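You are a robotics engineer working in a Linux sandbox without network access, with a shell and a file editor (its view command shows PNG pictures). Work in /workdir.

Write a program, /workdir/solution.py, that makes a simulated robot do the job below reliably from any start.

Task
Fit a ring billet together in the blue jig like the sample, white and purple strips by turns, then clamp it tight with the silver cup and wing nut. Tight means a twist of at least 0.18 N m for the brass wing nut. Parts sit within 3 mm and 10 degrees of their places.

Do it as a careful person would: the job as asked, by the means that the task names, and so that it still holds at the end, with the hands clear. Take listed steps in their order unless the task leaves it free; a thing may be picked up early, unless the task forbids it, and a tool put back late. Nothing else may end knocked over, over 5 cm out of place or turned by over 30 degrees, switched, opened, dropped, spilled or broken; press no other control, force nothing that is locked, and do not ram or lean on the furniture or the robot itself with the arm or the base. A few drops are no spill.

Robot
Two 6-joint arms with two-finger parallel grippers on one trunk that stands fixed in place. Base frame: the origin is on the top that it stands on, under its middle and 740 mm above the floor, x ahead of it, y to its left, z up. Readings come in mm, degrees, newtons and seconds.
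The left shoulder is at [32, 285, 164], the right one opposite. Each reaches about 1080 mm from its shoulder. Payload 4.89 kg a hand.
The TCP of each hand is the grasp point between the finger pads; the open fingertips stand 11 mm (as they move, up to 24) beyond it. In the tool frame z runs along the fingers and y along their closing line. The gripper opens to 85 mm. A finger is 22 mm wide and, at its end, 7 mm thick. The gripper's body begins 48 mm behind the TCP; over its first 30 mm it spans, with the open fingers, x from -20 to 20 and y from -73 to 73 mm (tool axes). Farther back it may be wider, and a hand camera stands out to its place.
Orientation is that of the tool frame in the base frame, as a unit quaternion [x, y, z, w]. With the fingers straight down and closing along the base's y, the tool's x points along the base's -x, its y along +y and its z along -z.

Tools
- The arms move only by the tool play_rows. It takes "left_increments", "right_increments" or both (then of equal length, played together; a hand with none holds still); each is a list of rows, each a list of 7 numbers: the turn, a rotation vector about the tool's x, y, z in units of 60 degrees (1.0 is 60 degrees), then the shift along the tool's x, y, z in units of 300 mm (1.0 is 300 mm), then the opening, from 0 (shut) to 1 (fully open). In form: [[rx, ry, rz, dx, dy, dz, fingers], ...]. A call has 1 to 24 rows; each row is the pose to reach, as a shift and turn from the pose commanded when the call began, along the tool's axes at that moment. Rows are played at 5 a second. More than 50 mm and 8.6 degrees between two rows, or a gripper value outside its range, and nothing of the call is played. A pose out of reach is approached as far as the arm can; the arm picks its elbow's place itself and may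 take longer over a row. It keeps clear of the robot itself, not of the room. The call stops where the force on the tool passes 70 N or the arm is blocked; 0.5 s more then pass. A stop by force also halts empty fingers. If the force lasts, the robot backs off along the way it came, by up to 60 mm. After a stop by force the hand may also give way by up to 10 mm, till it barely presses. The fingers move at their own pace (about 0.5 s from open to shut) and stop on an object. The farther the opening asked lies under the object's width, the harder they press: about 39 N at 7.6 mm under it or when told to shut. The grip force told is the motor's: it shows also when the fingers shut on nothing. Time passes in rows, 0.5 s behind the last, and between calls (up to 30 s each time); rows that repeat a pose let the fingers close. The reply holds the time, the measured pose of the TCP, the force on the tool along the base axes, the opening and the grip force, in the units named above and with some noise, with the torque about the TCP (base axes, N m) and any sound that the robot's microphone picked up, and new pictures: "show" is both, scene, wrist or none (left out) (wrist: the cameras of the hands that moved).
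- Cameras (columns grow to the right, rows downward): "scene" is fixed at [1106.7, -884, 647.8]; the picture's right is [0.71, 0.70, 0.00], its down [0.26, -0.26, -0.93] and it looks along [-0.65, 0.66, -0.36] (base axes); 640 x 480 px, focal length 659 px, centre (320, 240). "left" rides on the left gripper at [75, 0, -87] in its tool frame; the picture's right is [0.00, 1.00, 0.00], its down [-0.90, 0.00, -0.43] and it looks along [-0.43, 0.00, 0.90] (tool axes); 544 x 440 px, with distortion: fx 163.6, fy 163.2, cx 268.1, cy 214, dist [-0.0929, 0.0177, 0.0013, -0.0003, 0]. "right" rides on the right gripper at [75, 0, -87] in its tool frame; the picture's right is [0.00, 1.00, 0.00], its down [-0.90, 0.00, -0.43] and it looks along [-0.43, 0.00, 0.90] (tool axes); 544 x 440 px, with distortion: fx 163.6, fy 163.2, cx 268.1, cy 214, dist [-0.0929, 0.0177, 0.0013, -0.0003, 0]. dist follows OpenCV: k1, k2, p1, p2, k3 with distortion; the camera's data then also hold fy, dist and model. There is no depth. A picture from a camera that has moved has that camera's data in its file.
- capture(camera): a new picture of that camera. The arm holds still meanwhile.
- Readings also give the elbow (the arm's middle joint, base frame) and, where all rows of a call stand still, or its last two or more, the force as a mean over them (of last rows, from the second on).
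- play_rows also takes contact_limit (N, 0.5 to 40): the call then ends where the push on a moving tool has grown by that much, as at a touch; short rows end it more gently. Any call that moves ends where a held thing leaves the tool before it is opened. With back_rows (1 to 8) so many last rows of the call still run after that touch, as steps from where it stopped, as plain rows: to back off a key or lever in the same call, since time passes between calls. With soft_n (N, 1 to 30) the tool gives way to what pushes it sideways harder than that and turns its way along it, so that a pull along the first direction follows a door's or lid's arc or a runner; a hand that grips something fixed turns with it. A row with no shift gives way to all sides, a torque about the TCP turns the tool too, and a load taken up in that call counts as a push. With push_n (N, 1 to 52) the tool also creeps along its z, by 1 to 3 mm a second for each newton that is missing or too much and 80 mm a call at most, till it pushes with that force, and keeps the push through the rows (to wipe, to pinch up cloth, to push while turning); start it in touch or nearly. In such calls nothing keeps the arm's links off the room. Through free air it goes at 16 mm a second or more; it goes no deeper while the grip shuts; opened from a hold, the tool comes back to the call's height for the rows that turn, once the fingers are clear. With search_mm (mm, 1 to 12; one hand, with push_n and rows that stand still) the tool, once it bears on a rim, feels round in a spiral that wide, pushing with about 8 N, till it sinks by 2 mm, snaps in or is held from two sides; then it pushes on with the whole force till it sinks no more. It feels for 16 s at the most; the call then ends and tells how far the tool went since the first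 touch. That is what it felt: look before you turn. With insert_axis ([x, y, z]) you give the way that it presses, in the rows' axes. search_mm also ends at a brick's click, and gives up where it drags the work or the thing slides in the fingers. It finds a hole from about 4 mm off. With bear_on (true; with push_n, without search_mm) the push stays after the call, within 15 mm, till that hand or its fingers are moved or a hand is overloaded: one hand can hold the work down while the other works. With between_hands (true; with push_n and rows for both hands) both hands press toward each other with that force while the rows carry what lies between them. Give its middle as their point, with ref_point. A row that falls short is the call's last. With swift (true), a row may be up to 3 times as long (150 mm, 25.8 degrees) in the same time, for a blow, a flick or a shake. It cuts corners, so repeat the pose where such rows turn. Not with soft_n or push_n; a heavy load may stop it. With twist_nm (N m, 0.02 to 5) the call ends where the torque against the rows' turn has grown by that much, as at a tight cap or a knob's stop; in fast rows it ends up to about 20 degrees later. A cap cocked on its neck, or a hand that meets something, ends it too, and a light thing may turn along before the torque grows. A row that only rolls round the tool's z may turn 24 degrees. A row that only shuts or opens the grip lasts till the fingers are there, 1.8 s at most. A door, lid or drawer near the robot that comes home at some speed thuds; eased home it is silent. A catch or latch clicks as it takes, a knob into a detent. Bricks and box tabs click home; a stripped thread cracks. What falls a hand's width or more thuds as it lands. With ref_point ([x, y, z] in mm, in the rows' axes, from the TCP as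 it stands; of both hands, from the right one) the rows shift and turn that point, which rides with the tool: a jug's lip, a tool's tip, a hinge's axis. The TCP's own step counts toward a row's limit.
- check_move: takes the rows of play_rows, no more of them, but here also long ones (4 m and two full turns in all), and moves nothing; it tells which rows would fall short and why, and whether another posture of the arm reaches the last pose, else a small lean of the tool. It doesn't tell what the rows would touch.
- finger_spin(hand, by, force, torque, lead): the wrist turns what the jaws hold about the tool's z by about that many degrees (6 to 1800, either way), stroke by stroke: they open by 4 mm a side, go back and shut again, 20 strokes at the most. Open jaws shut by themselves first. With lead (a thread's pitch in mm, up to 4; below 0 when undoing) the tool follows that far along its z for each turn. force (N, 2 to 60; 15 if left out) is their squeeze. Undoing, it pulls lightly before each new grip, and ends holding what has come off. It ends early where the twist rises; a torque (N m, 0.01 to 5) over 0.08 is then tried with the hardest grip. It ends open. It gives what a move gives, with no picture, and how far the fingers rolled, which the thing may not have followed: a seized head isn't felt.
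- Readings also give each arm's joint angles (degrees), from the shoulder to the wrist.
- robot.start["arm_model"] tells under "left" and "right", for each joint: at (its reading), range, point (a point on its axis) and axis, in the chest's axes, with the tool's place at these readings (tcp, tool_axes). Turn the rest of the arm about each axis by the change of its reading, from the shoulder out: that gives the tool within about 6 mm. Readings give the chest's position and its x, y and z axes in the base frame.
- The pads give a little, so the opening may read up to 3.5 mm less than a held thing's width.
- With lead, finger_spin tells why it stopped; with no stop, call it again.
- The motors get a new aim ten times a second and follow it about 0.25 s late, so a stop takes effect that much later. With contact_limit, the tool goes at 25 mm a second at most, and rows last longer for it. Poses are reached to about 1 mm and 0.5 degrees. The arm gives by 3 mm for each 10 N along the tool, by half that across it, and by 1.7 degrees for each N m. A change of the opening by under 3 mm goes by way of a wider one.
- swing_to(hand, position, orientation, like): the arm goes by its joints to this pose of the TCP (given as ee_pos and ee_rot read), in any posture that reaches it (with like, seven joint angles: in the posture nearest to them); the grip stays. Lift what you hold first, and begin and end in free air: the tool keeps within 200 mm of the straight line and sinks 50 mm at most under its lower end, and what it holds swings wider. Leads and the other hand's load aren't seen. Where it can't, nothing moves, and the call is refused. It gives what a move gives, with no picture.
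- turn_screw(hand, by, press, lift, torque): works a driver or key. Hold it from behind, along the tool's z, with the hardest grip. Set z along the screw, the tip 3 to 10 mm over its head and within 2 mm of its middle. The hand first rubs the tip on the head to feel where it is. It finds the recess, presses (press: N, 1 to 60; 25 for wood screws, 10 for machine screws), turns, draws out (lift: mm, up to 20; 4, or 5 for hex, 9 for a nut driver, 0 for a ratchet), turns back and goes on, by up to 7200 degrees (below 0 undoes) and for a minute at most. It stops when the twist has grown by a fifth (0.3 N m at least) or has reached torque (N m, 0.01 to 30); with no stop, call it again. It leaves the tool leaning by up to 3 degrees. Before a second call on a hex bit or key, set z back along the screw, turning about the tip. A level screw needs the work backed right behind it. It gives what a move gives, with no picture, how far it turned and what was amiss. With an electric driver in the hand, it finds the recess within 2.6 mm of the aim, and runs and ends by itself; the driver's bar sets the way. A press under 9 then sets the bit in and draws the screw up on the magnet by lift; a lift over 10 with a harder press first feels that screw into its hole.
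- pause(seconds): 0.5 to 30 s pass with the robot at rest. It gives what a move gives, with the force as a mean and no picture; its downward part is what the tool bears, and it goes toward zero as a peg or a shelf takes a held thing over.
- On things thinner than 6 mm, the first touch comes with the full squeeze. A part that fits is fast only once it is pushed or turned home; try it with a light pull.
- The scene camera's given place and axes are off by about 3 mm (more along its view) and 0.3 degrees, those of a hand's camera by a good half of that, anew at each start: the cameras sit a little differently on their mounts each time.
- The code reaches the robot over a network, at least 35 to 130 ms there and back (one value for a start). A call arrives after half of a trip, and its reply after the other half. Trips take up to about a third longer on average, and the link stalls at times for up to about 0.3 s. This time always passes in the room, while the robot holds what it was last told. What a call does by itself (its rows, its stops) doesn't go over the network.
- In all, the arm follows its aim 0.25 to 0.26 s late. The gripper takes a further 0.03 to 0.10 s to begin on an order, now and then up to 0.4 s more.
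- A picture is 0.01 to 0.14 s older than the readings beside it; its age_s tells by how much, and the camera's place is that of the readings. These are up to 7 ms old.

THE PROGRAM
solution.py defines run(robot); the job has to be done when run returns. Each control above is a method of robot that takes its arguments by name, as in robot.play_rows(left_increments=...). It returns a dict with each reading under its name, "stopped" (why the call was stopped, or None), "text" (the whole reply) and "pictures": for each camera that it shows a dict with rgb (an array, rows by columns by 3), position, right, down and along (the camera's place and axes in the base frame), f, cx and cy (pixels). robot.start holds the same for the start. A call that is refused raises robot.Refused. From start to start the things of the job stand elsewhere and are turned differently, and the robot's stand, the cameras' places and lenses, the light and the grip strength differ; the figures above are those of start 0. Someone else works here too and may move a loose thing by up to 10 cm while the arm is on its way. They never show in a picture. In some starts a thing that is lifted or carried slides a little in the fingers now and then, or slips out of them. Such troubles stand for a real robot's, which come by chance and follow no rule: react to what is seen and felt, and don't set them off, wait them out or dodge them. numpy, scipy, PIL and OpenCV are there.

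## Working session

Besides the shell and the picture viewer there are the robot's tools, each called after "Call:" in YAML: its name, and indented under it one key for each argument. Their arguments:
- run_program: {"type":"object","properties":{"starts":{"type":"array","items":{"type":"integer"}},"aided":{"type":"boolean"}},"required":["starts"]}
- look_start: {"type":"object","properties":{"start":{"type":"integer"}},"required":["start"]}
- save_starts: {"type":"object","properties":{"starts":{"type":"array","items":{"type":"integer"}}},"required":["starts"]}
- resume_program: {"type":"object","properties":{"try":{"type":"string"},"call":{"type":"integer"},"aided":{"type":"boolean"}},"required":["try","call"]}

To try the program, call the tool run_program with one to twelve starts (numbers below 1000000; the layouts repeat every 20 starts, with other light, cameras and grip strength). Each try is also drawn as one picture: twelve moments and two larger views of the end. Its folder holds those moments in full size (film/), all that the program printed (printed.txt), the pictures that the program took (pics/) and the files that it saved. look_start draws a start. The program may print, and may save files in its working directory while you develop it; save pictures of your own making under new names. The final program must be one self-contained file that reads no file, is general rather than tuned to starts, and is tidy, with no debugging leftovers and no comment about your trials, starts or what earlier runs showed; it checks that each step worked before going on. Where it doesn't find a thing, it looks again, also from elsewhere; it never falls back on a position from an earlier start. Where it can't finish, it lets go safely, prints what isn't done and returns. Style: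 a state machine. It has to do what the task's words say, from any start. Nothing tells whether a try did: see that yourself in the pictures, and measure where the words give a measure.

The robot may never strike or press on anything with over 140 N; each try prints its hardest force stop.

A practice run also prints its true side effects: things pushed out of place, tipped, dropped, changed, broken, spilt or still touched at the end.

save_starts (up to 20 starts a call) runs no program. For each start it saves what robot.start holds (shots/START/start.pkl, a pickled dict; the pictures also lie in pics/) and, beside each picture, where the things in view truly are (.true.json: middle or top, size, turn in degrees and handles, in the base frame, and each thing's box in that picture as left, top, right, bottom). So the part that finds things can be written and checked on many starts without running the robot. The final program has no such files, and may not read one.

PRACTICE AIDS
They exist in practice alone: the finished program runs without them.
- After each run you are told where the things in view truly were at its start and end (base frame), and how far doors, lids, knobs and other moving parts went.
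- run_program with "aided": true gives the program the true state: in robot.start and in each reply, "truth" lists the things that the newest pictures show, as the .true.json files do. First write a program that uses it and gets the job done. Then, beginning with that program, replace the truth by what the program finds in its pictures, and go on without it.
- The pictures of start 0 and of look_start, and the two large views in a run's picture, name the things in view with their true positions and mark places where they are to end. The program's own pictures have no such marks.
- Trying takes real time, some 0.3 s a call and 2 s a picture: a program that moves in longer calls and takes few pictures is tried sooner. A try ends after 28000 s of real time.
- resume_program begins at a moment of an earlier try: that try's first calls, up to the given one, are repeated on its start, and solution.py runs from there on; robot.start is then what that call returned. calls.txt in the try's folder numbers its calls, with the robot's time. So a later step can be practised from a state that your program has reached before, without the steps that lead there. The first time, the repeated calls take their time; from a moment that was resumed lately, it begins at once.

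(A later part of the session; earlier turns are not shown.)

```bash
cd /workdir && cat src/e_bench.py src/f_arm.py src/g_plan.py
```

```text
# ---------------------------------------------------------------------------------------------
# What is where
# ---------------------------------------------------------------------------------------------

class Bench:
    """The poses of the board, the jig and the parts, as last seen."""

    def __init__(self):
        self.board = self.jig = None
        self.core, self.cup, self.nut = Part(BLACK_CORE), Part(SILVER_CUP), Part(WING_NUT)
        self.strips = [Part(kind) for kind in (WHITE_STRIP, PURPLE_STRIP) * 3]
        self.parts = [self.core, *self.strips, self.cup, self.nut]

    def floors(self):
        return [(BOARD, self.board), (DISC, self.jig)]

    def standing(self, *without):
        return ([(MAST, np.eye(4)), (SAMPLE, self.board @ shift(*SAMPLE_PLACE))]
                + [(part.kind.shape, part.pose) for part in self.parts if part.pose is not None and part not in without])

    def bodies(self, *without):
        return self.floors() + [(POST, self.jig)] + self.standing(*without)

    def floor_under(self, points):
        local = apply(inverse(self.board), points)
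        on_disc = np.linalg.norm(points[..., :2] - self.jig[:2, 3], axis=-1) < DISC_RADIUS
        return np.select([on_disc, within(local, RACK_SPAN), within(local, BOARD_SPAN)],
                         [round(self.jig[2, 3] + DISC_TOP), RACK_TOP, BOARD_TOP])

    def height(self, pose):
        return pose[2, 3] - self.jig[2, 3]

    def locate(self, part, spot, views, reach, tries):
        floors = np.unique(self.floor_under(spot + lathe((0, 0), (part.kind.shape.radius, 0))))
        return locate(part.kind, spot, floors, views, self.bodies(part), reach, tries)

    def search(self, part, views):
        """The poses at which the part may lie, the likeliest first."""
        shape = part.kind.shape
        points = apply(self.board, grid(*(np.arange(*span, 2.0) for span in BENCH_SPAN), 0))
        points[..., 2] = self.floor_under(points) + np.ptp(shape.corners, axis=0).min() * 0.6
        evidence = plan_map(views, part.kind.tint, points, [(POST, self.jig)] + self.standing(part))
        evidence[points[..., 0] < 20] = 0
        evidence = ndimage.gaussian_filter(evidence, shape.radius / 7)
        self.evidence = evidence
        peaks = (evidence == ndimage.maximum_filter(evidence, 21)) & (evidence > max(0.03, 0.35 * evidence.max()))
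        found = []
        for spot in points[peaks][np.argsort(-evidence[peaks])[:5]]:
            clear = [view for view in views if view.sees(spot[None] + 5 * Z, self.bodies(part) + view.hands)[0]]
            clear.sort(key=lambda view: np.linalg.norm(view.pose[:3, 3] - spot) / view.focal[0])
            if clear:
                found.append(self.locate(part, spot, clear[:3], 0.55 * shape.radius, tries=3))
        return [pose for score, pose in sorted(found, key=lambda entry: -entry[0]) if score > 0.08]

    def read_rack(self, views):
        """Note which holes of the rack hold a strip, and its colour."""
        for strip in self.strips:
            if strip.racked:
                strip.pose, strip.racked = None, False
        holes = [self.board @ shift(x, y, BOARD_TOP) for x, y in RACK_HOLES]
        for hole in holes:
            bodies = self.bodies(*self.strips) + [(STRIP, other) for other in holes if other is not hole]
            pose = fit(STRIP, hole, views, bodies, (0.5, 0.5, 0, 0, 0, 5))
            kind = PURPLE_STRIP if tint_share(purple, STRIP, pose, views, bodies) > 0.3 else WHITE_STRIP
            missing = [strip for strip in self.strips if strip.kind is kind and strip.pose is None]
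            if missing and likeness(kind, pose, views, bodies) > SURE:
                missing[0].pose, missing[0].racked = pose, True

    def move_jig(self, pose):
        motion, self.jig = pose @ inverse(self.jig), pose
        for part in self.parts:
            if part.fitted:
                part.pose = motion @ part.pose

    def follow_jig(self, views):
        """Bring the jig's pose up to date; False if it is no longer near there."""
        bodies = [(BOARD, self.board)] + self.standing()
        pose = fit(JIG, self.jig, views, bodies, (3, 3, 0, 0, 0, 0))
        if support(JIG, pose, views, bodies) < SURE:
            return False
        self.move_jig(pose)
        return True

    def follow_billet(self, views):
        """Bring the core's pose up to date: it turns freely on the rod, and its strips with it."""
        billet = [part for part in (self.core, *self.strips) if part.fitted]
        back, bodies = inverse(self.core.pose), self.bodies(*billet)
        shape = Shape([apply(back @ part.pose, solid) for part in billet for solid in part.kind.shape.solids],
                      CORE.rings, spacing=2)
        centred = self.jig @ shift(z=DISC_TOP) @ turn(Z, heading((inverse(self.jig) @ self.core.pose)[:, 0]))
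        guesses = scan(shape, [centred @ turn(Z, angle) for angle in range(-28, 29, 4)], np.zeros((1, 3)), views, bodies)
        motion = fit(shape, guesses[0], views, bodies, (0.3, 0.3, 0, 0, 0, 4), (2, 1.5, 1.5)) @ back
        for part in billet:
            part.pose = motion @ part.pose

    def slot_of(self, pose):
        return round(heading((inverse(self.core.pose) @ pose)[:, 3]) / 60) % 6

    def seats(self, part):
        """The poses in the jig that the part may take."""
        if part not in self.strips:
            return [self.jig @ shift(z=part.kind.seat) @ spin for spin in spun(UPRIGHT, 360, 15)]
        taken = {self.slot_of(strip.pose): strip.kind for strip in self.strips if strip.fitted}
        free = [slot for slot in range(6) if slot not in taken
                and all((kind is part.kind) == ((slot - other) % 2 == 0) for other, kind in taken.items())]
        return [self.core.pose @ turn(Z, 60 * slot) @ shift(SLOT_RADIUS) @ spin
                for slot in free for spin in spun(UPRIGHT, 360, 90)]

    def find_in_jig(self, part, views):
        """The likeness and the pose of the part in a seat of the jig, or straight above one."""
        shape, bodies = part.kind.shape, self.bodies(part)
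        seats = {WING_NUT: self.seats(part)[:12], BLACK_CORE: self.seats(part)[:4], SILVER_CUP: self.seats(part)[:1]}
        rises = np.arange(-9, 7, 2.0) if part.kind is WING_NUT else np.arange(0, part.kind.entry - part.kind.seat, 3.0)
        guesses = [shift(z=rise) @ seat for seat in seats.get(part.kind, self.seats(part)[::4]) for rise in rises]
        poses = [fit(shape, guess, views, bodies, (0.5, 0.5, 2, 0.5, 0.5, 5), (2, 1.5, 1.5))
                 for guess in scan(shape, guesses, np.zeros((1, 3)), views, bodies)[:6]]
        return max(((likeness(part.kind, pose, views, bodies), pose) for pose in poses), key=lambda entry: entry[0])

    def free_spots(self, part):
        """Flat places with room round them, where a part can be put down and taken anew."""
        room = Shape([lathe((part.kind.shape.radius + 20, 2), (part.kind.shape.radius + 20, 100), sides=12)])
        spots = apply(self.board, [(-5, -137, 0), (15, 130, 0), (135, 0, 0), (135, -150, 0), (-140, 0, 0), (0, -310, 0)])
        spots[:, 2] = self.floor_under(spots)
        return [spot for spot in spots if clearance(room, pose_of(spot), self.bodies(part)) > 0]


# ---------------------------------------------------------------------------------------------
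# The arms
# ---------------------------------------------------------------------------------------------

DOWN = turn(Y, 180)
UPPER_ARM, FOREARM, WRIST_SIDE, WRIST_LINK, WRIST_TO_TCP, LINK_RADIUS = 425.0, 392.0, 133.0, 100.0, 242.0, 60.0
ROLL_LIMIT = 168.0
TRAVEL_HEIGHT = 140.0  # the hand and its load cross the bench no lower than this
SHOULDER = Shape([lathe((80, -164), (64, -64), sides=12), box((-64, 64), (-64, 205), (-64, 70))], spacing=10)


class Link:
    """The robot and its latest readings."""

    def __init__(self, robot):
        self.robot, self.readings = robot, robot.start

    def call(self, control, **arguments):
        """Returns why the call was stopped, or None."""
        self.readings = getattr(self.robot, control)(**arguments)
        return self.readings["stopped"]

    def picture(self, camera):
        return self.robot.capture(camera=camera)["pictures"][camera]


class Arm:
    """One arm.  Its posture is the wrist's azimuth, reach and height and the tool's pitch, lean and roll."""

    def __init__(self, link, name):
        self.link, self.name = link, name
        self.inward = -1 if name == "left" else 1
        self.shoulder = np.array([60.0, -420.0 * self.inward, 164.0])
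        self.parked = self.tool_at([0, 500, 480, 0, 0, 0])
        self.opening = min(self.width, 85.0)
        self.load = []  # the shape that it holds, with that shape's pose in the tool frame

    def reading(self, name):
        return self.link.readings[f"{self.name}_{name}"]

    @property
    def tool(self):
        return pose_of(self.reading("ee_pos"), Rotation.from_quat(self.reading("ee_rot")).as_matrix())

    @property
    def width(self):
        return max(self.reading("gripper_width"), 0.0)

    def posture(self, tool):
        wrist = apply(tool, -WRIST_TO_TCP * Z) - self.shoulder
        reach = np.sqrt(max(wrist[:2] @ wrist[:2] - WRIST_SIDE ** 2, 1.0))
        azimuth = heading(wrist) - heading((reach, self.inward * WRIST_SIDE))
        axes = turn(Z, -azimuth) @ tool @ DOWN
        return np.array([azimuth, reach, wrist[2], heading(axes[[2, 0], 2]),
                         -np.degrees(np.arcsin(np.clip(axes[1, 2], -1, 1))), heading(axes[1, [1, 0]])])

    def tool_at(self, posture):
        azimuth, reach, height, pitch, lean, roll = posture
        return (self.plane(azimuth) @ shift(reach, self.inward * WRIST_SIDE, height)
                @ turn(Y, pitch) @ turn(X, lean) @ turn(Z, roll) @ DOWN @ shift(z=WRIST_TO_TCP))

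    def plane(self, azimuth):
        return pose_of(self.shoulder) @ turn(Z, azimuth)

    def shoulder_body(self, tool):
        return SHOULDER, self.plane(self.posture(tool)[0] + 90 - 90 * self.inward)

    def links(self, posture):
        """Points along the arm's links, or None where it cannot take the posture."""
        azimuth, reach, height, pitch, lean, roll = posture
        side, wrist = self.inward * Y, np.array([reach, 0, height])
        cuff = wrist - WRIST_LINK * turn(Y, pitch)[:3, 0]
        span = np.linalg.norm(cuff)
        if not (170 < span < 805 and cuff[0] > 70 and abs(pitch) < 80 and abs(lean) < 62 and abs(roll) < ROLL_LIMIT):
            return None
        bend = np.degrees(np.arccos((UPPER_ARM ** 2 + span ** 2 - FOREARM ** 2) / (2 * UPPER_ARM * span)))
        elbow = apply(turn(Y, -bend), unit(cuff) * UPPER_ARM)
        joints = np.array([150 * side, elbow + 175 * side, elbow - 10 * side, cuff - 10 * side,
                           cuff + WRIST_SIDE * side, wrist + WRIST_SIDE * side])
        return apply(self.plane(azimuth), np.linspace(joints[:-1], joints[1:], 7).reshape(-1, 3))

    def raised(self, tool, load):
        bottom = min(shape.bottom(tool @ pose) for shape, pose in [(hand_shape(20, 85), np.eye(4)), *load])
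        return shift(z=max(0.0, TRAVEL_HEIGHT - bottom)) @ tool

    def play(self, poses, **options):
        """Take the tool through the poses; returns why it was stopped, or None."""
        for first in range(0, len(poses), 24):
            ways = inverse(self.tool) @ np.array(poses[first:first + 24])
            rows = [np.r_[turn_of(way) / 60, way[:3, 3] / 300, self.opening / 85].tolist() for way in ways]
            stopped = self.link.call("play_rows", **{f"{self.name}_increments": rows}, **options)
            if stopped:
                return stopped
        return None

    def move(self, target, step=40.0):
        return self.play(line(self.tool, target, step) + [target])

    def settle(self, target):
        """Go to the target and correct what the move left over."""
        for _ in range(3):
            stopped = self.move(target, step=20.0)
            if stopped or distance(self.tool, target) < 0.45:
                break
        return stopped

    def feel(self, target, step=3.0, force=5.0):
        """Go slowly towards the target; returns whether a touch ended the move."""
        return bool(self.play(line(self.tool, target, step), contact_limit=force))

    def travel(self, target):
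        """Go up, across the bench and down to the target."""
        if distance(self.tool, target) < 5 and turn_between(self.tool, target) < 2:
            return None
        ends = [self.posture(self.raised(tool, self.load)) for tool in (self.tool, target)]
        way = line(self.tool, self.tool_at(ends[0]), 5.0)
        way += [self.raised(self.tool_at(posture), self.load) for posture in np.linspace(*ends, 120)]
        way += line(way[-1], target, 5.0)
        poses = [self.tool]
        for pose, following in zip(way, way[1:]):
            moving, coming = pose[:3, 3] - poses[-1][:3, 3], following[:3, 3] - pose[:3, 3]
            corner = moving @ coming < 0.7 * np.linalg.norm(moving) * np.linalg.norm(coming) - 1
            if corner or distance(poses[-1], following) > 45 or turn_between(poses[-1], following) > 8:
                poses.append(pose)
        return self.play(poses[1:] + [target, target])

    def roll(self, angle, **options):
        """Turn the tool about its own axis; a positive angle is anticlockwise as seen from the wrist."""
        count = int(abs(angle) // 23) + 1
        return self.play([self.tool @ turn(Z, -angle * (i + 1) / count) for i in range(count)], **options)

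    def grip(self, opening):
        self.opening = min(opening, 85.0)
        self.play([self.tool])


# ---------------------------------------------------------------------------------------------
# Planning
# ---------------------------------------------------------------------------------------------

PAD_HALF_WIDTH, PINCH_DEPTH, RELEASE_GAP = 11.0, 8.0, 7
APPROACH = 45.0       # how far before a grasp the hand halts to look again
STROKE_START = 140.0  # the wrist's roll at which a stroke of the nut begins


@dataclass
class Grasp:
    arm: Arm
    held: np.ndarray  # the part's pose in the tool frame
    width: int
    opening: int
    to_jig: bool      # False where the part is only moved to a better place


def cheapest(options, full_cost, limit):
    """The best of the options (least cost, option); full_cost gives (cost added, result) or None."""
    best_cost, best = np.inf, None
    for cost, option in sorted(options, key=lambda entry: entry[0])[:limit]:
        if cost >= best_cost - 1:
            break
        added, result = full_cost(*option) or (np.inf, None)
        if cost + added < best_cost:
            best_cost, best = cost + added, result
    return None if best is None else (best_cost, best)


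def tool_tilt(tool):
    return 180 - tilt_of(tool)


class Planner:
    """Chooses arms and hand poses that keep clear of everything on and around the bench."""

    def __init__(self, bench, arms):
        self.bench, self.arms = bench, arms

    def reaches(self, arm, tool, load=()):
        """Whether the arm gets to the pose from above, clear of the wall, the mast and the parked arm."""
        other = next(each for each in self.arms if each is not arm)
        idle = np.vstack([other.links(other.posture(other.parked)), apply(other.parked, [-60 * Z, -150 * Z])])
        for pose in (tool, arm.raised(tool, load)):
            links = arm.links(arm.posture(pose))
            if links is None:
                return False
            room = min(apply(inverse(self.bench.board), links)[:, 0].min() - WALL_X, MAST.gap(links).min(),
                       links[:, 2].min() - 60, np.linalg.norm(links[:, None] - idle, axis=2).min() - LINK_RADIUS)
            if room < LINK_RADIUS + 25:
                return False
        return True

    def effort(self, arm, tool, roll):
        """The cost of a pose: for the tool's tilt, the wrist's way from this roll and the arm's stretch."""
        posture = arm.posture(tool)
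        return (tool_tilt(tool) / 25) ** 2 + abs(posture[5] - roll) / 90 + ((posture[1] - 480) / 250) ** 2

    def viewpoint(self, spot, heights, aside, arms):
        """An arm and a tool pose from which its camera looks at the spot, from so far aside."""
        def full_cost(arm, tool):
            eye, bodies = apply(tool, (75, 0, -87)), self.bench.bodies() + [arm.shoulder_body(tool)]
            if not self.reaches(arm, tool) or clearance(hand_shape(85), tool, bodies, 20) < 15:
                return None
            hidden = sum(shape.hides(apply(inverse(pose), [spot]), apply(inverse(pose), eye), 8)[0] for shape, pose in bodies)
            return 3 * hidden, (arm, tool)

        options = []
        for arm, height, yaw, pitch in product(arms, heights, range(0, 360, 45), (0, 25, -25)):
            tool = pose_of(spot) @ turn(Z, yaw) @ turn(Y, pitch) @ shift(55, aside, height - 87) @ DOWN
            cost = (height - heights[0]) / 20 + self.effort(arm, tool, arm.posture(arm.tool)[5])
            options.append((cost + distance(arm.tool, tool) / 300, (arm, tool)))
        return (cheapest(options, full_cost, 400) or (0, None))[1]

    def release(self, part, grasp, roll):
        """The cost, the part's goal and the height over it at which the fingers have room to open."""
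        arm, bodies = grasp.arm, self.bench.bodies(part)
        hand, load = hand_shape(grasp.width, min(grasp.width + RELEASE_GAP, 85)), [(part.kind.shape, grasp.held)]

        def full_cost(goal, tool):
            if not self.reaches(arm, tool, load):
                return None
            lift = 0.0
            while lift <= (part.kind.fall if grasp.to_jig else 5):
                gap = clearance(hand, shift(z=lift) @ tool, bodies + [arm.shoulder_body(tool)], 4)
                if gap >= 1.2:
                    room = clearance(hand, shift(z=lift + 4) @ tool, bodies, 4)
                    return lift / 10 + 4 - room, (goal, lift)
                lift += max(1.4 - gap, 1.0)
            return None

        if grasp.to_jig:
            goals = [(0, seat) for seat in self.bench.seats(part)]
            roll = STROKE_START if part.kind is WING_NUT else roll
        else:
            lays = [(((tilt_of(lay) - tilt_of(part.kind.lays[0])) / 15) ** 2, lay)
                    for lay in part.kind.lays if tool_tilt(lay @ inverse(grasp.held)) < 78]
            goals = [(cost, pose_of(spot - part.kind.shape.bottom(lay) * Z) @ spin
                      @ shift(*-apply(lay, part.kind.shape.middle)[:2]) @ lay)
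                     for spot in (self.bench.free_spots(part) if lays else [])
                     for (cost, lay), spin in product(lays[:4], spun(UPRIGHT, 360, 45))]
        tools = [(cost, goal, goal @ inverse(grasp.held)) for cost, goal in goals]
        return cheapest([(cost + self.effort(arm, tool, roll), (goal, tool))
                         for cost, goal, tool in tools if tool_tilt(tool) < 78], full_cost, 40)

    def pinches(self, part, to_jig):
        """Tool poses that have the pads on a pair of points, with their cost, the part's pose and the points."""
        pairs = part.kind.pinches + ([] if to_jig else part.kind.spare_pinches)
        for end, pair, order in product(part.kind.ends, pairs, (1, -1)):
            pose = part.pose @ end
            points = apply(pose, pair[::order])
            span = points[1] - points[0]
            slope = abs(90 - angle_between(span, Z))
            closings = [(0, unit(span))] * (slope < 40) + [(slope / 6, unit(span * (1, 1, 0)))] * (2 < slope < 25 and not to_jig)
            for (cost, closing), pitch, aside in product(closings, range(-180, 180, 15), (0, 5, -5, 8, -8)):
                axis = pose[:3, 2] if abs(pose[:3, 2] @ closing) < 0.7 else Z
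                ahead = unit(np.cross(axis, closing))
                tool = pose_of(points.mean(0), np.c_[ahead, closing, np.cross(ahead, closing)]) @ turn(Y, pitch)
                if tool_tilt(tool) < 62:
                    tool = tool @ shift(aside, 0, PINCH_DEPTH - fingertip(span @ closing))
                    yield cost + abs(aside) / 5, pitch, pose, points, shift(z=-cost * 2.5) @ tool

    def grasp(self, part, to_jig):
        """The best grasp of a part, and the part's pose as the grasp counts it."""
        bodies = self.bench.bodies(part)

        def full_cost(arm, pose, points, tool, play):
            width = round((points[1] - points[0]) @ tool[:3, 1])
            hand, around = hand_shape(width, min(width + play, 85)), bodies + [arm.shoulder_body(tool)]
            if not self.reaches(arm, tool, [(part.kind.shape, inverse(tool) @ pose)]):
                return None
            for _ in range(6):
                on_pads = apply(inverse(tool), points)
                hold = min(PAD_HALF_WIDTH - np.abs(on_pads[:, 0]).max(), fingertip(width) - on_pads[:, 2].max())
                gap = clearance(hand, tool, around) if hold > 1 else -np.inf
                if gap > 0.3 or gap < -9:
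                    break
                tool = shift(z=max(0.5 - gap, 0.4)) @ tool
            if gap <= 0.3 or not self.reaches(arm, tool @ shift(z=-APPROACH)):
                return None
            room = min(clearance(hand, tool @ shift(z=-back), around, 5) for back in (5, 20, APPROACH))
            grasp = Grasp(arm, inverse(tool) @ pose, width, min(width + play, 85), to_jig)
            ending = self.release(part, grasp, arm.posture(tool)[5]) if room > 0.3 else None
            return ending and (ending[0] + 5 - room + 8 / min(hold, 4) - 2, (grasp, pose))

        steepest = (0 if part.kind is WING_NUT else 60) if to_jig else 180
        options = [(cost + narrow + abs(pitch) / 15 * to_jig + self.effort(arm, tool, arm.posture(arm.tool)[5])
                    + distance(arm.tool, tool) / 400, (arm, pose, points, tool, play))
                   for cost, pitch, pose, points, tool in self.pinches(part, to_jig) if abs(pitch) <= steepest
                   for arm in self.arms for narrow, play in ((0, 16), (2, 7))]
        return (cheapest(options, full_cost, 2500) or (0, None))[1]
```

```bash
cd /workdir && cat src/h_job.py dev/hook.py
```

```text
# ---------------------------------------------------------------------------------------------
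# The job, as a state machine: each state is a method of Job that returns the next state.
# ---------------------------------------------------------------------------------------------

TWIST_NEEDED, TWIST_WANTED = 0.18, 0.30  # N m
WING_ROOM = 52.0                         # an opening at which the fingers pass round the nut's wings
MOST_SETBACKS = 10
SURVEY_STATIONS = ((365, 185, 303), (440, 300, 240), (420, 30, 240), (300, -120, 240))
CALIBRATION_STATIONS = ((-75, 45, 0), (-10, 90, 25), (10, -40, -15), (75, 45, 0), (40, 90, 15), (-40, 90, 15))


class State(Enum):
    CALIBRATE = auto()
    SURVEY = auto()
    CHOOSE = auto()
    FIND = auto()
    PICK = auto()
    PUT_DOWN = auto()
    AIM = auto()
    INSERT = auto()
    CHECK = auto()
    PRESS = auto()
    START_NUT = auto()
    SCREW = auto()
    TIGHTEN = auto()
    INSPECT = auto()
    WITHDRAW = auto()
    END = auto()


class Job:
    def __init__(self, robot):
        self.link, self.bench = Link(robot), Bench()
        self.arms = [Arm(self.link, name) for name in HANDS]
        self.planner = Planner(self.bench, self.arms)
        pictures = robot.start["pictures"]
        self.cameras = {arm.name: Camera(pictures[arm.name], arm.tool) for arm in self.arms}
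        self.cameras["scene"] = Camera(pictures["scene"], np.eye(4))
        self.arm, self.part = self.arms[0], self.bench.core
        self.grasp = self.goal = None
        self.views = []
        self.surveys = self.misses = 0
        self.twist = 0.0

    def run(self):
        state = State.CALIBRATE
        while state is not State.END:
            try:
                state = getattr(self, state.name.lower())()
            except self.link.robot.Refused as refusal:
                state = State.END if state is State.WITHDRAW else self.setback(
                    f"a move was refused ({refusal})", State.PUT_DOWN if self.holding() else State.SURVEY)
        undone = [f"a {part.kind.name} is not in place" for part in self.bench.parts if not part.fitted]
        undone += ["the wing nut is not tight"] * (self.twist < TWIST_NEEDED)
        print("Not done: " + "; ".join(undone) if undone else f"Done: billet clamped with {self.twist:.2f} N m")

    # Helpers ---------------------------------------------------------------------------------

    def setback(self, what, remedy):
        print(f"{self.part.kind.name}: {what}")
        self.part.setbacks += 1
        return remedy if self.part.setbacks <= MOST_SETBACKS else State.WITHDRAW

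    def go(self, arm, tool):
        """Park the other arm and take this one to the pose; returns whether it got there."""
        for other in self.arms:
            if other is not arm:
                other.travel(other.parked)
        self.arm = arm
        arm.travel(tool)
        return distance(arm.tool, tool) < 8 and turn_between(arm.tool, tool) < 4

    def holding(self):
        if self.arm.load and self.arm.width < 0.5 * self.grasp.width:
            self.arm.load = []
        return bool(self.arm.load)

    def look(self, arm=None):
        """A view from the arm's camera, or else from the scene camera."""
        name, carrier = (arm.name, arm.tool) if arm else ("scene", np.eye(4))
        hands = [each.shoulder_body(each.tool) for each in self.arms]
        hands += ([(finger_shape(round(arm.width)), arm.tool)] if arm
                  else [(hand_shape(round(each.width)), each.tool) for each in self.arms])
        return View(self.link.picture(name), self.cameras[name], carrier, hands, self.bench.floor_under)

    def look_closely(self, spot):
        views = []
        for aside in (50, -50):
            viewpoint = self.planner.viewpoint(spot, (170, 200, 240, 300), aside, self.arms)
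            if viewpoint and self.go(*viewpoint):
                views.append(self.look(self.arm))
        return views + [self.look()]

    def look_at_jig(self):
        """Views from the hand and the scene camera, with the jig's pose brought up to date by them."""
        self.views = [self.look(self.arm), self.look()]
        return self.bench.follow_jig(self.views)

    def let_go(self, opening):
        self.arm.grip(opening)
        self.arm.load = []
        self.arm.move(self.arm.tool @ shift(z=-APPROACH), step=15.0)

    def lost(self, what):
        self.part.pose, self.part.racked, self.part.fitted = None, False, False
        return self.setback(what, State.SURVEY)

    def take_stock(self, views):
        """Find the strips in the rack and every part whose place is unknown."""
        self.views = views
        self.bench.read_rack(views)
        for part in self.bench.parts:
            if part.pose is None:
                part.pose = next(iter(self.bench.search(part, views)), None)

    # States ----------------------------------------------------------------------------------

    def calibrate(self):
        """Find the board and the jig, and calibrate the cameras by looking at them from several sides."""
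        bench, views = self.bench, []
        ahead, outward, height = SURVEY_STATIONS[self.part.setbacks % 3]
        for arm in self.arms:
            self.go(arm, shift(ahead, -arm.inward * outward, height) @ DOWN)
            views.append(self.look(arm))
            bench.board, bench.jig = find_board(views), find_jig(views)
            if bench.board is None or bench.jig is None:
                return self.setback("the board and the jig are not in sight", State.CALIBRATE)
            facing = pose_of(bench.jig[:3, 3]) @ turn(Z, heading(bench.jig[:3, 3] - arm.shoulder) / 2)
            tools = [facing @ turn(Z, yaw) @ shift(beyond, 0, 160) @ turn(Y, pitch) @ DOWN
                     for yaw, beyond, pitch in CALIBRATION_STATIONS]
            for tool in [tool for tool in tools if self.planner.reaches(arm, tool)][:4]:
                self.go(arm, tool)
                views.append(self.look(arm))
        views.append(self.look())
        bench.board, bench.jig = calibrate(views, bench.board, bench.jig)
        if min(support(JIG, bench.jig, [view], [(BOARD, bench.board)]) for view in views) < SURE:
            return self.setback("the pictures disagree about the jig", State.CALIBRATE)
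        self.take_stock(views)
        return State.CHOOSE

    def survey(self):
        """Look over the whole bench again, each time from elsewhere."""
        bench, views = self.bench, []
        ahead, outward, height = SURVEY_STATIONS[self.surveys % len(SURVEY_STATIONS)]
        self.surveys += 1
        for arm in sorted(self.arms, key=lambda arm: arm is not self.arm):
            for tool in (shift(75, 0, 190) @ bench.jig @ DOWN, shift(ahead, -arm.inward * outward, height) @ DOWN):
                if self.planner.reaches(arm, tool) and self.go(arm, tool):
                    views.append(self.look(arm))
        views.append(self.look())
        if not bench.follow_jig(views):
            return self.setback("the jig is not in sight", State.SURVEY)
        self.take_stock(views)
        return State.CHOOSE

    def choose(self):
        """Take up the next part: the core, white and purple strips by turns, the cup, the nut."""
        part = next((part for part in self.bench.parts if not part.fitted), None)
        if part is None:
            return State.INSPECT
        if part is not self.part:
            self.part, self.surveys, self.misses = part, 0, 0
        return State.PICK if part.racked else State.FIND

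    def find(self):
        """Look closely where the part seems to be, and then round about."""
        part = self.part
        for _ in range(2):
            if part.pose is not None:
                spot = apply(part.pose, part.kind.shape.middle)
                self.views = self.look_closely(spot)
                score, part.pose = self.bench.locate(part, spot, self.views, 0.55 * part.kind.shape.radius, tries=8)
                if score > SURE:
                    return State.PICK
                part.pose = next(iter(self.bench.search(part, self.views)), None)
        return self.lost("not found")

    def pick(self):
        part, shape = self.part, self.part.kind.shape
        plan = self.planner.grasp(part, to_jig=True) or self.planner.grasp(part, to_jig=False)
        if plan is None:
            return self.lost("no room to grasp it")
        self.grasp, part.pose = plan
        arm, on_part, bodies = self.grasp.arm, inverse(self.grasp.held), self.bench.bodies(part)
        arm.opening = self.grasp.opening
        if not self.go(arm, part.pose @ on_part @ shift(z=-APPROACH)):
            return self.lost("the hand did not get to it")

        view = self.look(arm)
        part.pose = fit(shape, part.pose, [view] + ([] if part.racked else self.views), bodies, (1, 1, 0, 0, 0, 3))
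        if likeness(part.kind, part.pose, [view], bodies) < SURE / 2:
            part.racked = False
            return self.setback("it is no longer there", State.FIND)
        tool = part.pose @ on_part
        arm.settle(tool @ shift(z=-30))
        if arm.feel(tool, step=4.0) and distance(arm.tool, tool) > 4:
            self.let_go(arm.opening)
            return self.lost("the fingers met something on the way to it")
        arm.grip(0.0)
        if abs(arm.width - self.grasp.width) > 4:
            self.let_go(self.grasp.opening)
            part.racked = False
            return self.setback("the grasp missed", State.FIND)

        arm.load, part.pose, part.racked = [(shape, self.grasp.held)], None, False
        arm.move(shift(z=30) @ arm.tool, step=10.0)
        return State.AIM if self.grasp.to_jig else State.PUT_DOWN

    def put_down(self):
        """Put the held part on a free spot, upright if it can stand, to be grasped anew."""
        arm, part = self.arm, self.part
        self.grasp.to_jig = False
        plan = self.planner.release(part, self.grasp, arm.posture(arm.tool)[5])
        if plan is None:
            return self.setback("no room to put it down", State.WITHDRAW)
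        goal = plan[1][0]
        tool = goal @ inverse(self.grasp.held)
        self.go(arm, shift(z=20) @ tool)
        if self.holding():
            arm.feel(shift(z=-1) @ tool, step=2.0, force=3.0)
        if not self.holding():
            return self.lost("it slipped out of the fingers")
        self.let_go(self.grasp.width + RELEASE_GAP)
        part.pose = goal
        return self.setback("put down for a better grasp", State.FIND)

    def aim(self):
        """Carry the part over the jig, and see how it lies in the fingers and where its seat is."""
        arm, part, grasp, bench = self.arm, self.part, self.grasp, self.bench
        for looks in range(5):
            plan = self.planner.release(part, grasp, arm.posture(arm.tool)[5])
            if plan is None:
                break
            seat, lift = plan[1]
            self.goal = shift(z=lift) @ seat
            hover = shift(z=TRAVEL_HEIGHT - seat[2, 3]) @ seat @ inverse(grasp.held)
            if looks and distance(arm.tool, hover) < 10 and turn_between(arm.tool, hover) < 8:
                return State.INSERT
            self.go(arm, hover)
            if not self.holding():
                return self.lost("it slipped out of the fingers")
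            part.pose = arm.tool @ grasp.held
            if not self.look_at_jig():
                break
            score, pose = locate_held(part.kind, part.pose, arm.tool, self.views, bench.bodies(part))
            if score > SURE / 2:
                part.pose, grasp.held = pose, inverse(arm.tool) @ pose
                arm.load = [(part.kind.shape, grasp.held)]
            if part in bench.strips:
                bench.follow_billet(self.views)
        return State.PUT_DOWN

    def insert(self):
        """Lower the part into its seat by touch."""
        arm, kind, held, bench = self.arm, self.part.kind, self.grasp.held, self.bench
        tool = self.goal @ inverse(held)
        over = max(kind.entry, DISC_TOP + STRIP_LENGTH) + 6
        arm.move(shift(z=STUD_TOP + 12 - bench.height(self.goal)) @ tool)
        arm.settle(shift(z=over - bench.height(self.goal)) @ tool)
        if self.holding():
            arm.feel(tool, step=2.0 if kind is WING_NUT else 3.0)
        entered = bench.height(arm.tool @ held) < kind.entry - 3
        if self.holding() and not entered and self.misses:
            arm.play([arm.tool] * 2, push_n=8, search_mm=3, insert_axis=(-arm.tool[2, :3]).tolist())
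            entered = bench.height(arm.tool @ held) < kind.entry - 3
        if not self.holding():
            self.let_go(self.grasp.width + RELEASE_GAP)
            return self.setback("it slipped out of the fingers", State.CHECK)
        if kind is WING_NUT:
            return State.START_NUT
        if not entered:
            self.misses += 1
            return self.setback("it missed its seat", State.AIM)
        self.let_go(self.grasp.width + RELEASE_GAP)
        return State.CHECK

    def check(self):
        """See whether the part sits home in the jig."""
        part, bench = self.part, self.bench
        part.pose = None
        if not self.look_at_jig():
            return self.lost("the jig is not in sight")
        if part in bench.strips:
            bench.follow_billet(self.views)
        score, part.pose = bench.find_in_jig(part, self.views)
        if score < SURE * 0.6:
            return self.lost("it is not in the jig")
        if part is bench.nut:
            return State.SCREW
        if bench.height(part.pose) > part.kind.seat + 2.5:
            return self.setback("it stands proud", State.PRESS)
        part.pose[2, 3] = bench.jig[2, 3] + part.kind.seat
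        part.fitted = True
        print(f"{part.kind.name}: in place")
        return State.CHOOSE

    def press(self):
        """Push a part that stands proud home with the fingertips."""
        arm, part = self.arm, self.part
        opening, top = (0 if part in self.bench.strips else 14), part.kind.shape.corners[:, 2].max()
        outward = unit((part.pose - self.bench.jig)[:3, 3] * (1, 1, 0)) * (opening == 0)
        spot = part.pose[:3, 3] + 5 * outward + (top + fingertip(opening)) * Z
        tool = min((pose_of(spot) @ turn(Z, heading(outward) + yaw) @ DOWN for yaw in (0, 180)),
                   key=lambda tool: abs(arm.posture(tool)[5]))
        home = shift(z=part.kind.seat - self.bench.height(part.pose)) @ tool
        arm.opening = opening
        self.go(arm, shift(z=15) @ tool)
        arm.settle(shift(z=8) @ tool)
        arm.feel(shift(z=-2) @ home, force=12.0)
        part.fitted = abs(arm.tool[2, 3] - home[2, 3]) < 2.5
        self.let_go(opening)
        if not part.fitted:
            return State.CHECK
        part.pose[2, 3] = self.bench.jig[2, 3] + part.kind.seat
        return State.CHOOSE

    def start_nut(self):
        """Turn the nut under a light push till it sinks onto the stud."""
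        arm, nut, bench = self.arm, self.part, self.bench
        arm.play([about(bench.jig, -angle) @ arm.tool for angle in range(8, 185, 8)], push_n=4, twist_nm=0.25)
        pose = arm.tool @ self.grasp.held
        if not self.holding():
            self.let_go(WING_ROOM)
            return self.setback("it slipped out of the fingers", State.CHECK)
        if bench.height(pose) > STUD_TOP - 3:
            self.misses += 1
            arm.feel(shift(z=10) @ arm.tool)
            return self.setback("it did not take the thread", State.AIM)
        self.let_go(WING_ROOM)
        return State.CHECK

    def grip_nut(self):
        """Take hold of the nut's hub with the wrist wound back; returns whether the hub is in the fingers."""
        arm, nut, jig = self.arm, self.part, self.bench.jig
        height = max(self.bench.height(nut.pose), NUT_SEAT) + 3.5 + fingertip(16)
        tool = pose_of(jig[:3, 3] + height * Z) @ turn(Z, heading(nut.pose[:, 0])) @ DOWN
        roll = wrap(arm.posture(tool)[5] - (ROLL_LIMIT - 90), 180) + ROLL_LIMIT - 90
        arm.roll(roll - arm.posture(arm.tool)[5])
        tool = about(jig, roll - arm.posture(tool)[5]) @ tool
        if distance(arm.tool, tool) > 5:
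            arm.feel(tool, step=5.0)
        arm.settle(tool)
        arm.grip(0.0)
        return abs(arm.width - 16) < 3

    def screw(self):
        """Give the nut half a turn."""
        arm, nut, bench = self.arm, self.part, self.bench
        if not self.grip_nut() or bench.height(nut.pose) < NUT_SEAT - 3:
            self.let_go(WING_ROOM)
            return self.setback("it does not run down as it should", State.CHECK)
        before = arm.posture(arm.tool)[5]
        stopped = arm.roll(-180, push_n=4, twist_nm=0.2)
        turned = before - arm.posture(arm.tool)[5]
        nut.pose = shift(z=-THREAD_PITCH * turned / 360) @ about(bench.jig, -turned) @ nut.pose
        if stopped:
            return State.TIGHTEN
        arm.grip(WING_ROOM)
        return State.SCREW

    def tighten(self):
        """Turn on in small steps, reading the steady twist after each."""
        arm, nut, twists = self.arm, self.part, []
        while arm.posture(arm.tool)[5] > 5 - ROLL_LIMIT:
            arm.play([arm.tool @ turn(Z, 5)] * 5)
            nut.pose = about(self.bench.jig, -5) @ nut.pose
            twists.append(arm.reading("wrist_torque")[2])
            if twists[-1] >= TWIST_WANTED or sum(twist > TWIST_NEEDED + 0.05 for twist in twists) >= 4:
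                self.twist, nut.fitted = twists[-1], True
                self.let_go(WING_ROOM)
                return State.INSPECT
        self.let_go(WING_ROOM)
        return self.setback("not tight at the end of the stroke", State.CHECK)

    def inspect(self):
        """See that the nut is tight down on the cup, not jammed above it."""
        nut = self.bench.nut
        self.look_at_jig()
        score, nut.pose = self.bench.find_in_jig(nut, self.views)
        nut.fitted = score > SURE * 0.6 and abs(self.bench.height(nut.pose) - NUT_SEAT) < 3
        return State.WITHDRAW

    def withdraw(self):
        """Put down what is still held, and take both hands clear."""
        if self.holding():
            self.put_down()
        for arm in sorted(self.arms, key=lambda arm: arm is not self.arm):
            arm.travel(arm.parked)
        return State.END


def run(robot):
    Job(robot).run()


# ---- dev hook (not part of the final program) ----
import pickle as _pk, time as _t, builtins as _b, traceback as _tb, os as _os
np.set_printoptions(precision=1, suppress=True, linewidth=220)
_LOG = None
def L(*a):
    _b.print(*a, file=_LOG, flush=True)
def print(*a):
    L('##', *a); _b.print(*a) if not str(a[0]).endswith('in place') or str(a[0]).startswith('Not') else None
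class Rec:
    def __init__(s, robot):
        s._r = robot; s.start = robot.start; s.Refused = robot.Refused; s.n = 0; s.truth = robot.start.get('truth', []); s.f = open('rec.pkl', 'wb'); s.put('start', {}, robot.start)
    def put(s, name, k, r):
        r = dict(r); r['pictures'] = {c: dict(p, rgb=cv2.imencode('.png', np.asarray(p['rgb']))[1]) for c, p in (r.get('pictures') or {}).items()}
        _pk.dump((name, k, r), s.f); s.f.flush()
    def __getattr__(s, name):
        def f(**k):
            r = getattr(s._r, name)(**k); s.n += 1; s.put(name, k, r); note(s, name, k, r)
            return r
        return f
def note(s, name, k, r):
    if r.get('truth'): s.truth = r['truth']
    if name == 'play_rows':
        h = 'left' if 'left_increments' in k else 'right'; o = {a: b for a, b in k.items() if 'incr' not in a}
        ex = [l[:110] for l in r['text'].split('\n') if not l.startswith(('time_s', 'left', 'right', 'chest')) and 'as much as was asked' not in l]
        if o or r['stopped'] or any('rows' not in l[:24] for l in ex) or abs(r[h + '_wrist_torque'][2]) > .08 or np.linalg.norm(r[h + '_ft_force']) > 4:
            L('     c%d' % s.n, h[0], r[h + '_ee_pos'], 'F', r[h + '_ft_force'], 'Tz', r[h + '_wrist_torque'][2], 'w', r[h + '_gripper_width'], o, 'STOP' if r['stopped'] else '', ex)
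def ps(kind, p):
    if p is None: return 'None'
    c = apply(p, kind.shape.middle); s = '%s tilt %.1f yaw %.1f' % (c, tilt_of(p), heading(p[:, 0]))
    T = [t for t in _R.truth if kind.name.split()[0] in t['name'].split()]
    if T:
        t = min(T, key=lambda t: np.linalg.norm(c - t['centre'])); s += ' | err %s tilt %s yaw %s' % (c - t['centre'], t['tilt'], t['yaw'])
    return s
def _wrap(owner, name, after):
    f = owner[name] if isinstance(owner, dict) else getattr(owner, name)
    def g(*a, **k):
        t0 = _t.process_time(); r = f(*a, **k); m = after(r, *a, **k)
        if m: L('   ', name, m, '(%.1fs)' % (_t.process_time() - t0))
        return r
    owner.__setitem__(name, g) if isinstance(owner, dict) else setattr(owner, name, g)
def _state(name):
    f = getattr(Job, name)
    def g(self):
        L('%s %s c%d t=%.0f real=%.0f cpu=%.0f' % (name.upper(), self.part.kind.name, _R.n, self.link.readings.get('time_s', -1), _t.time() - _T0, _t.process_time())); return f(self)
    setattr(Job, name, g)
def instrument():
    for st in State:
        if st is not State.END: _state(st.name.lower())
    _wrap(Bench, 'locate', lambda r, b, part, *a, **k: '%s %.2f %s' % (part.kind.name, r[0], ps(part.kind, r[1])))
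    _wrap(Bench, 'find_in_jig', lambda r, b, part, *a, **k: '%.2f h=%.1f %s' % (r[0], b.height(r[1]), ps(part.kind, r[1])))
    _wrap(Bench, 'follow_billet', lambda r, b, *a: ps(BLACK_CORE, b.core.pose))
    _wrap(Bench, 'follow_jig', lambda r, b, v: '%s %s %.2f' % (r, b.jig[:3, 3], support(JIG, b.jig, v, [(BOARD, b.board)] + b.standing())))
    _wrap(Bench, 'read_rack', lambda r, b, *a: str([p.kind.name[0] for p in b.strips if p.racked]))
    _wrap(globals(), 'locate_held', lambda r, kind, pose, tool, *a: '%.2f d=%s %s %s' % (r[0], (inverse(tool) @ r[1] - inverse(tool) @ pose)[:3, 3], turn_of(inverse(tool) @ r[1] @ inverse(pose) @ tool), ps(kind, r[1])))
    _wrap(globals(), 'calibrate', lambda r, v, *a: '%s %s %s' % (r[0][:2, 3], r[1][:2, 3], ' '.join('%.2f' % support(JIG, r[1], [x], [(BOARD, r[0])]) for x in v)))
    _wrap(Planner, 'grasp', lambda r, pl, part, to_jig: 'none' if r is None else '%s jig=%s w=%s/%s at %s pitch %.0f posture %s' % (r[0].arm.name, to_jig, r[0].width, r[0].opening, inverse(r[0].held)[:3, 3], tool_tilt(inverse(r[0].held)), r[0].arm.posture(r[1] @ inverse(r[0].held))))
_T0 = _t.time()
def run(robot):
    global _LOG, _R
    _LOG = open('log.txt', 'w'); _R = Rec(robot); instrument()
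    try: (globals().get('trial') or (lambda r: Job(r).run()))(_R)
    except Exception: L(_tb.format_exc()); _b.print(_tb.format_exc()[-300:])
```

```bash
cd /workdir && cat dev/lib.py dev/show.py dev/ed.py; cat runs/011_start41/log.txt | cut -c1-200 | head -70
```

```text
import os; os.environ['OMP_NUM_THREADS']='1'; os.environ['OPENBLAS_NUM_THREADS']='1'
import glob,time,sys,pickle
from show import *
for f in sorted(glob.glob('/workdir/src/*.py')): exec(compile(open(f).read(),f,'exec'))
np.set_printoptions(precision=2,suppress=True,linewidth=200)
def ee(last,h): return pose_of(last[h+'_ee_pos'],Rotation.from_quat(last[h+'_ee_rot']).as_matrix())
def mkviews(S):
    cams={}
    for s in S:
        h=s['cam']; car=np.eye(4) if h=='scene' else ee(s['last'],h)
        if h not in cams: cams[h]=Camera(s['pic'],car)
        s['v']=View(s['pic'],cams[h],car,[a.shoulder_body(a.tool) for a in fake_arms(s['last'])]+([(hand_shape(round(s['last'][g+'_gripper_width'])),ee(s['last'],g)) for g in HANDS] if h=='scene' else [(finger_shape(round(s['last'][h+'_gripper_width'])),car)]),lambda p: BENCH[0].floor_under(p)); s['v'].pic=s['pic']
    return cams
def aspic(v): return dict(v.pic,position=v.pose[:3,3],right=v.pose[:3,0],down=v.pose[:3,1],along=v.pose[:3,2])
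def overlay(v,shape,pose,bodies=[],n=300,gamma=.8,half=None):
    P,_=v.outline(shape,pose,bodies); uv=v.project(apply(pose,P)); C=v.project(apply(pose,shape.corners)); c=(C.min(0)+C.max(0))/2; half=half or (C.max(0)-C.min(0)).max()*.6+6
    k=n/2/half; M=np.array([[k,0,n/2-k*c[0]],[0,k,n/2-k*c[1]]])
    im=cv2.warpAffine(v.pic['rgb'][:,:,::-1].copy(),M,(n,n),flags=cv2.INTER_CUBIC); im=(255*(im/255.)**gamma).astype('u1')
    for p in uv*k+M[:,2]:
        if 0<=p[0]<n-1 and 0<=p[1]<n-1: cv2.circle(im,tuple(p.round().astype(int)),1,(0,255,0),-1)
    return im
def tru(s,name): return [t for t in s['rep'].get('truth',[]) if name in t['name']]
RUNS=('009_start23','009_start25','009_start28','009_start34','009_start36','009_start39')
def calibrated(run):
    S=load(run); cams=mkviews(S)
    sv=[s['v'] for s in S if s['tag']=='survey' and s['cam']!='scene'] or [S[0]['v'],S[8]['v']]
    jig=find_jig(sv); board=find_board(sv)
    board,jig=calibrate([s['v'] for s in S if s['tag'] in('cal','survey')],board,jig)
    B=BENCH[0]=Bench(); B.board,B.jig=board,jig
    return S,cams,board,jig
def truth_of(S,name):
    for s in S:
        if tru(s,name): return tru(s,name)[0]
BENCH=[None]
def fake_arms(last):
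    import types
    l=types.SimpleNamespace(readings=last); return [Arm(l,h) for h in HANDS]
import sys,pickle,cv2,numpy as np,glob
def load(run):
    f=glob.glob(f'/workdir/runs/{run}*/**/shots.pkl',recursive=True)[0]
    return pickle.load(open(f,'rb'))
def proj(pic,P):
    P=np.atleast_2d(P)-pic['position']
    x=P@pic['right']/(P@pic['along']);y=P@pic['down']/(P@pic['along'])
    k1,k2,p1,p2,k3=pic.get('dist',[0]*5); r=x*x+y*y; g=1+k1*r+k2*r*r+k3*r**3
    return np.c_[(x*g+2*p1*x*y+p2*(r+2*x*x))*pic['f']+pic['cx']-.5,(y*g+p1*(r+2*y*y)+2*p2*x*y)*pic.get('fy',pic['f'])+pic['cy']-.5]
def lookat(pic,P,half,n=500,gamma=1):
    z=np.array(P,float)-pic['position']; d=np.linalg.norm(z); z/=d
    x=pic['right']-z*(pic['right']@z); x/=np.linalg.norm(x); y=np.cross(z,x)
    u,v=np.meshgrid(np.linspace(-half,half,n),np.linspace(-half,half,n))
    uv=proj(pic,np.array(P)+u.reshape(-1,1)*x+v.reshape(-1,1)*y).reshape(n,n,2).astype('f4')
    im=cv2.remap(pic['rgb'][:,:,::-1],uv[...,0],uv[...,1],cv2.INTER_CUBIC)
    return (255*(im/255.)**gamma).astype('u1')
def ortho(pic,P,half,n=500,gamma=1,ax=(0,1,0),ay=(1,0,0),grid=0):
    u,v=np.meshgrid(np.linspace(-half,half,n),np.linspace(-half,half,n))
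    uv=proj(pic,np.array(P)+u.reshape(-1,1)*np.array(ax)+v.reshape(-1,1)*np.array(ay)).reshape(n,n,2).astype('f4')
    im=cv2.remap(pic['rgb'][:,:,::-1],uv[...,0],uv[...,1],cv2.INTER_CUBIC)
    im=(255*(im/255.)**gamma).astype('u1')
    if grid:
        g=[int(round((t+half)/(2*half)*(n-1))) for t in np.arange(-(half//grid)*grid,half+.01,grid)]
        for a in g:
            for c in g: cv2.circle(im,(a,c),1,(0,255,0),-1)
        cv2.circle(im,(n//2,n//2),2,(0,0,255),-1)
    return im
def tile(T,w):
    T=list(T)
    while len(T)%w: T.append(np.zeros_like(T[0]))
    return np.vstack([np.hstack(T[i:i+w]) for i in range(0,len(T),w)])
def label(im,t):
    im=np.ascontiguousarray(im); cv2.putText(im,str(t),(4,16),0,.55,(0,255,255),1,cv2.LINE_AA); return im
if __name__=='__main__':
    S=load(sys.argv[1]); idx=eval(sys.argv[2]) if len(sys.argv)>2 else range(len(S))
    cv2.imwrite('/workdir/v/a.png',tile([label(cv2.resize(S[i]['pic']['rgb'][:,:,::-1],(544,440)),f"{i} {S[i]['tag']}") for i in idx],3))
def sub(f,*pairs):
    f='/workdir/'+(f if '/' in f else 'src/'+f); s=open(f).read()
    for a,b in pairs:
        assert s.count(a)>=1,(f,a)
        s=s.replace(a,b)
    open(f,'w').write(s)
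def between(f,a,b,new):
    f='/workdir/'+(f if '/' in f else 'src/'+f); s=open(f).read(); i=s.index(a); j=s.index(b,i+1) if b else len(s)
    open(f,'w').write(s[:i]+new+s[j:])
CALIBRATE core c0 t=0 real=0 cpu=0
    calibrate [282.1  59.9] [282.   60.2] 0.60 0.57 0.62 0.59 0.64 0.64 0.60 0.62 0.61 0.63 0.47 (0.6s)
    read_rack ['w', 'p', 'w', 'p', 'w', 'p'] (3.3s)
    locate core 0.49 [420.6 235.7  30. ] tilt 0.0 yaw 9.1 | err [0.6 0.7 0. ] tilt 0 yaw -111.0 (1.3s)
    locate cup 0.59 [452.7 132.6   7.5] tilt 0.0 yaw -0.2 | err [ 0.7 -0.4 -0.5] tilt 0 yaw -89.0 (0.8s)
    locate cup 0.14 [266.4 254.5  32.8] tilt 90.0 yaw 88.5 | err [-185.6  121.5   24.8] tilt 0 yaw -89.0 (0.8s)
    locate cup 0.20 [266.3 248.1  32.8] tilt 90.0 yaw -91.1 | err [-185.7  115.1   24.8] tilt 0 yaw -89.0 (0.8s)
    locate wing nut 0.36 [353.  274.5  19. ] tilt 0.0 yaw 137.9 | err [1.  0.5 0. ] tilt 0 yaw -41.0 (2.0s)
    locate wing nut 0.09 [ 93.  300.6   7.5] tilt 128.0 yaw -119.9 | err [-259.    26.6  -11.5] tilt 0 yaw -41.0 (1.7s)
    locate wing nut 0.03 [ 23.4 555.8   8. ] tilt 90.0 yaw 139.8 | err [-328.6  281.8  -11. ] tilt 0 yaw -41.0 (0.6s)
    locate wing nut 0.07 [ 82.4 587.1   8. ] tilt 90.0 yaw -76.6 | err [-269.6  313.1  -11. ] tilt 0 yaw -41.0 (1.7s)
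    locate wing nut 0.07 [ 88.5 505.8  11.9] tilt 17.0 yaw -60.3 | err [-263.5  231.8   -7.1] tilt 0 yaw -41.0 (1.2s)
CHOOSE core c23 t=31 real=53 cpu=18
FIND core c23 t=31 real=53 cpu=18
    locate core 0.11 [443.4 237.5  30. ] tilt 0.0 yaw 15.4 | err [-25.6  24.5  -0. ] tilt 0 yaw -111.0 (2.5s)
    locate core 0.48 [468.9 213.2  30. ] tilt 0.0 yaw 9.2 | err [-0.1  0.2  0. ] tilt 0 yaw -111.0 (1.3s)
    locate core 0.16 [  90.6 -333.2   17.5] tilt 90.0 yaw -177.9 | err [-378.4 -546.2  -12.5] tilt 0 yaw -111.0 (0.5s)
    locate core 0.44 [468.6 213.1  30. ] tilt 0.0 yaw 9.1 | err [-0.4  0.1  0. ] tilt 0 yaw -111.0 (2.5s)
PICK core c34 t=64 real=75 cpu=25
    grasp left jig=True w=35/51 at [-0.  -0.  61.1] pitch 0 posture [-10.  438.2 139.1  -0.    0.   19.1] (0.4s)
     c39 l [468.7, 213.2, 61.8] F [0.4, 0.0, -0.5] Tz 0.01 w 51.3 {'contact_limit': 5.0}  []
AIM core c41 t=76 real=81 cpu=26
    follow_jig True [281.7  60.    9. ] 0.53 (0.1s)
    locate_held 0.43 d=[ 0.  -0.2 -0. ] [ 0.2  0.  -0.1] [281.2  59.8 169.6] tilt 0.3 yaw -14.9 | err [ 0.2 -0.2  0.6] tilt 0 yaw -135.0 (0.8s)
INSERT core c44 t=79 real=85 cpu=27
     c47 l [282.6, 60.0, 114.9] F [-0.2, -0.1, -0.1] Tz 0.0 w 36.4 {'contact_limit': 5.0}  []
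     c48 l [281.8, 60.2, 87.0] F [0.4, 0.3, 0.1] Tz 0.02 w 36.4 {'contact_limit': 5.0} STOP []
CHECK core c50 t=92 real=93 cpu=27
    follow_jig True [282.2  59.7   9. ] 0.47 (0.1s)
    find_in_jig 0.37 h=16.3 [282.2  59.9  55.3] tilt 0.1 yaw 44.9 | err [ 0.2 -0.1  0.3] tilt 0 yaw -135.0 (1.4s)
## core: in place
CHOOSE core c52 t=92 real=96 cpu=28
PICK white strip c52 t=92 real=96 cpu=28
    grasp left jig=True w=8/24 at [ 5.   0.  79.4] pitch 0 posture [-53.8 603.1 166.4   0.    0.   56.1] (1.4s)
## white strip: it is no longer there
FIND white strip c54 t=97 real=101 cpu=30
    locate white strip 0.30 [ 303.6 -145.2   68. ] tilt 0.0 yaw 3.7 | err [-0.4 -0.2 22. ] tilt 0 yaw 90.0 (5.2s)
PICK white strip c59 t=101 real=109 cpu=35
    grasp left jig=True w=8/24 at [ 5.  -0.  79.4] pitch 0 posture [-53.8 602.6 188.4   0.    0.   57.5] (0.8s)
## white strip: it is no longer there
FIND white strip c61 t=109 real=114 cpu=36
    locate white strip 0.29 [ 303.6 -145.    68. ] tilt 0.0 yaw 4.4 | err [-0.4  0.  22. ] tilt 0 yaw 90.0 (5.2s)
PICK white strip c66 t=112 real=123 cpu=42
    grasp left jig=True w=8/24 at [ 5.   0.  79.4] pitch 0 posture [-53.8 602.4 188.4  -0.    0.   58.2] (0.8s)
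## white strip: it is no longer there
FIND white strip c68 t=120 real=128 cpu=43
    locate white strip 0.29 [ 303.7 -145.1   68. ] tilt 0.0 yaw -0.3 | err [-0.3 -0.1 22. ] tilt 0 yaw 90.0 (5.5s)
PICK white strip c73 t=124 real=137 cpu=48
    grasp left jig=True w=8/24 at [ 5.  -0.  79.4] pitch 0 posture [-53.8 602.9 188.4  -0.    0.   53.5] (0.9s)
## white strip: it is no longer there
FIND white strip c75 t=132 real=143 cpu=50
    locate white strip 0.30 [ 303.5 -144.8   68. ] tilt 0.0 yaw 8.1 | err [-0.5  0.2 22. ] tilt 0 yaw 90.0 (6.5s)
PICK white strip c80 t=136 real=152 cpu=56
    grasp left jig=True w=8/24 at [ 5.  -0.  79.4] pitch 0 posture [-53.8 601.9 188.4  -0.    0.   61.9] (0.6s)
## white strip: it is no longer there
FIND white strip c82 t=144 real=157 cpu=57
    locate white strip 0.30 [ 303.4 -144.8   68. ] tilt 0.0 yaw 6.4 | err [-0.6  0.2 22. ] tilt 0 yaw 90.0 (7.1s)
PICK white strip c87 t=148 real=167 cpu=64
    grasp left jig=True w=8/24 at [ 5.  -0.  79.4] pitch 0 posture [-53.8 601.9 188.4  -0.    0.   60.2] (0.6s)
## white strip: it is no longer there
FIND white strip c89 t=157 real=172 cpu=65
    locate white strip 0.29 [ 303.5 -144.7   68. ] tilt 0.0 yaw 4.1 | err [-0.5  0.3 22. ] tilt 0 yaw 90.0 (5.9s)
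PICK white strip c94 t=160 real=181 cpu=71
    grasp left jig=True w=8/24 at [ 5.   0.  79.4] pitch 0 posture [-53.8 602.2 188.4  -0.    0.   57.9] (0.9s)
## white strip: it is no longer there
FIND white strip c96 t=168 real=185 cpu=73
    locate white strip 0.30 [ 303.6 -144.8   68. ] tilt 0.0 yaw 5.8 | err [-0.4  0.2 22. ] tilt 0 yaw 90.0 (5.6s)
PICK white strip c101 t=172 real=195 cpu=78
    grasp left jig=True w=8/24 at [ 5.  -0.  79.4] pitch 0 posture [-53.8 602.1 188.4  -0.    0.   59.6] (0.6s)
## white strip: it is no longer there
```

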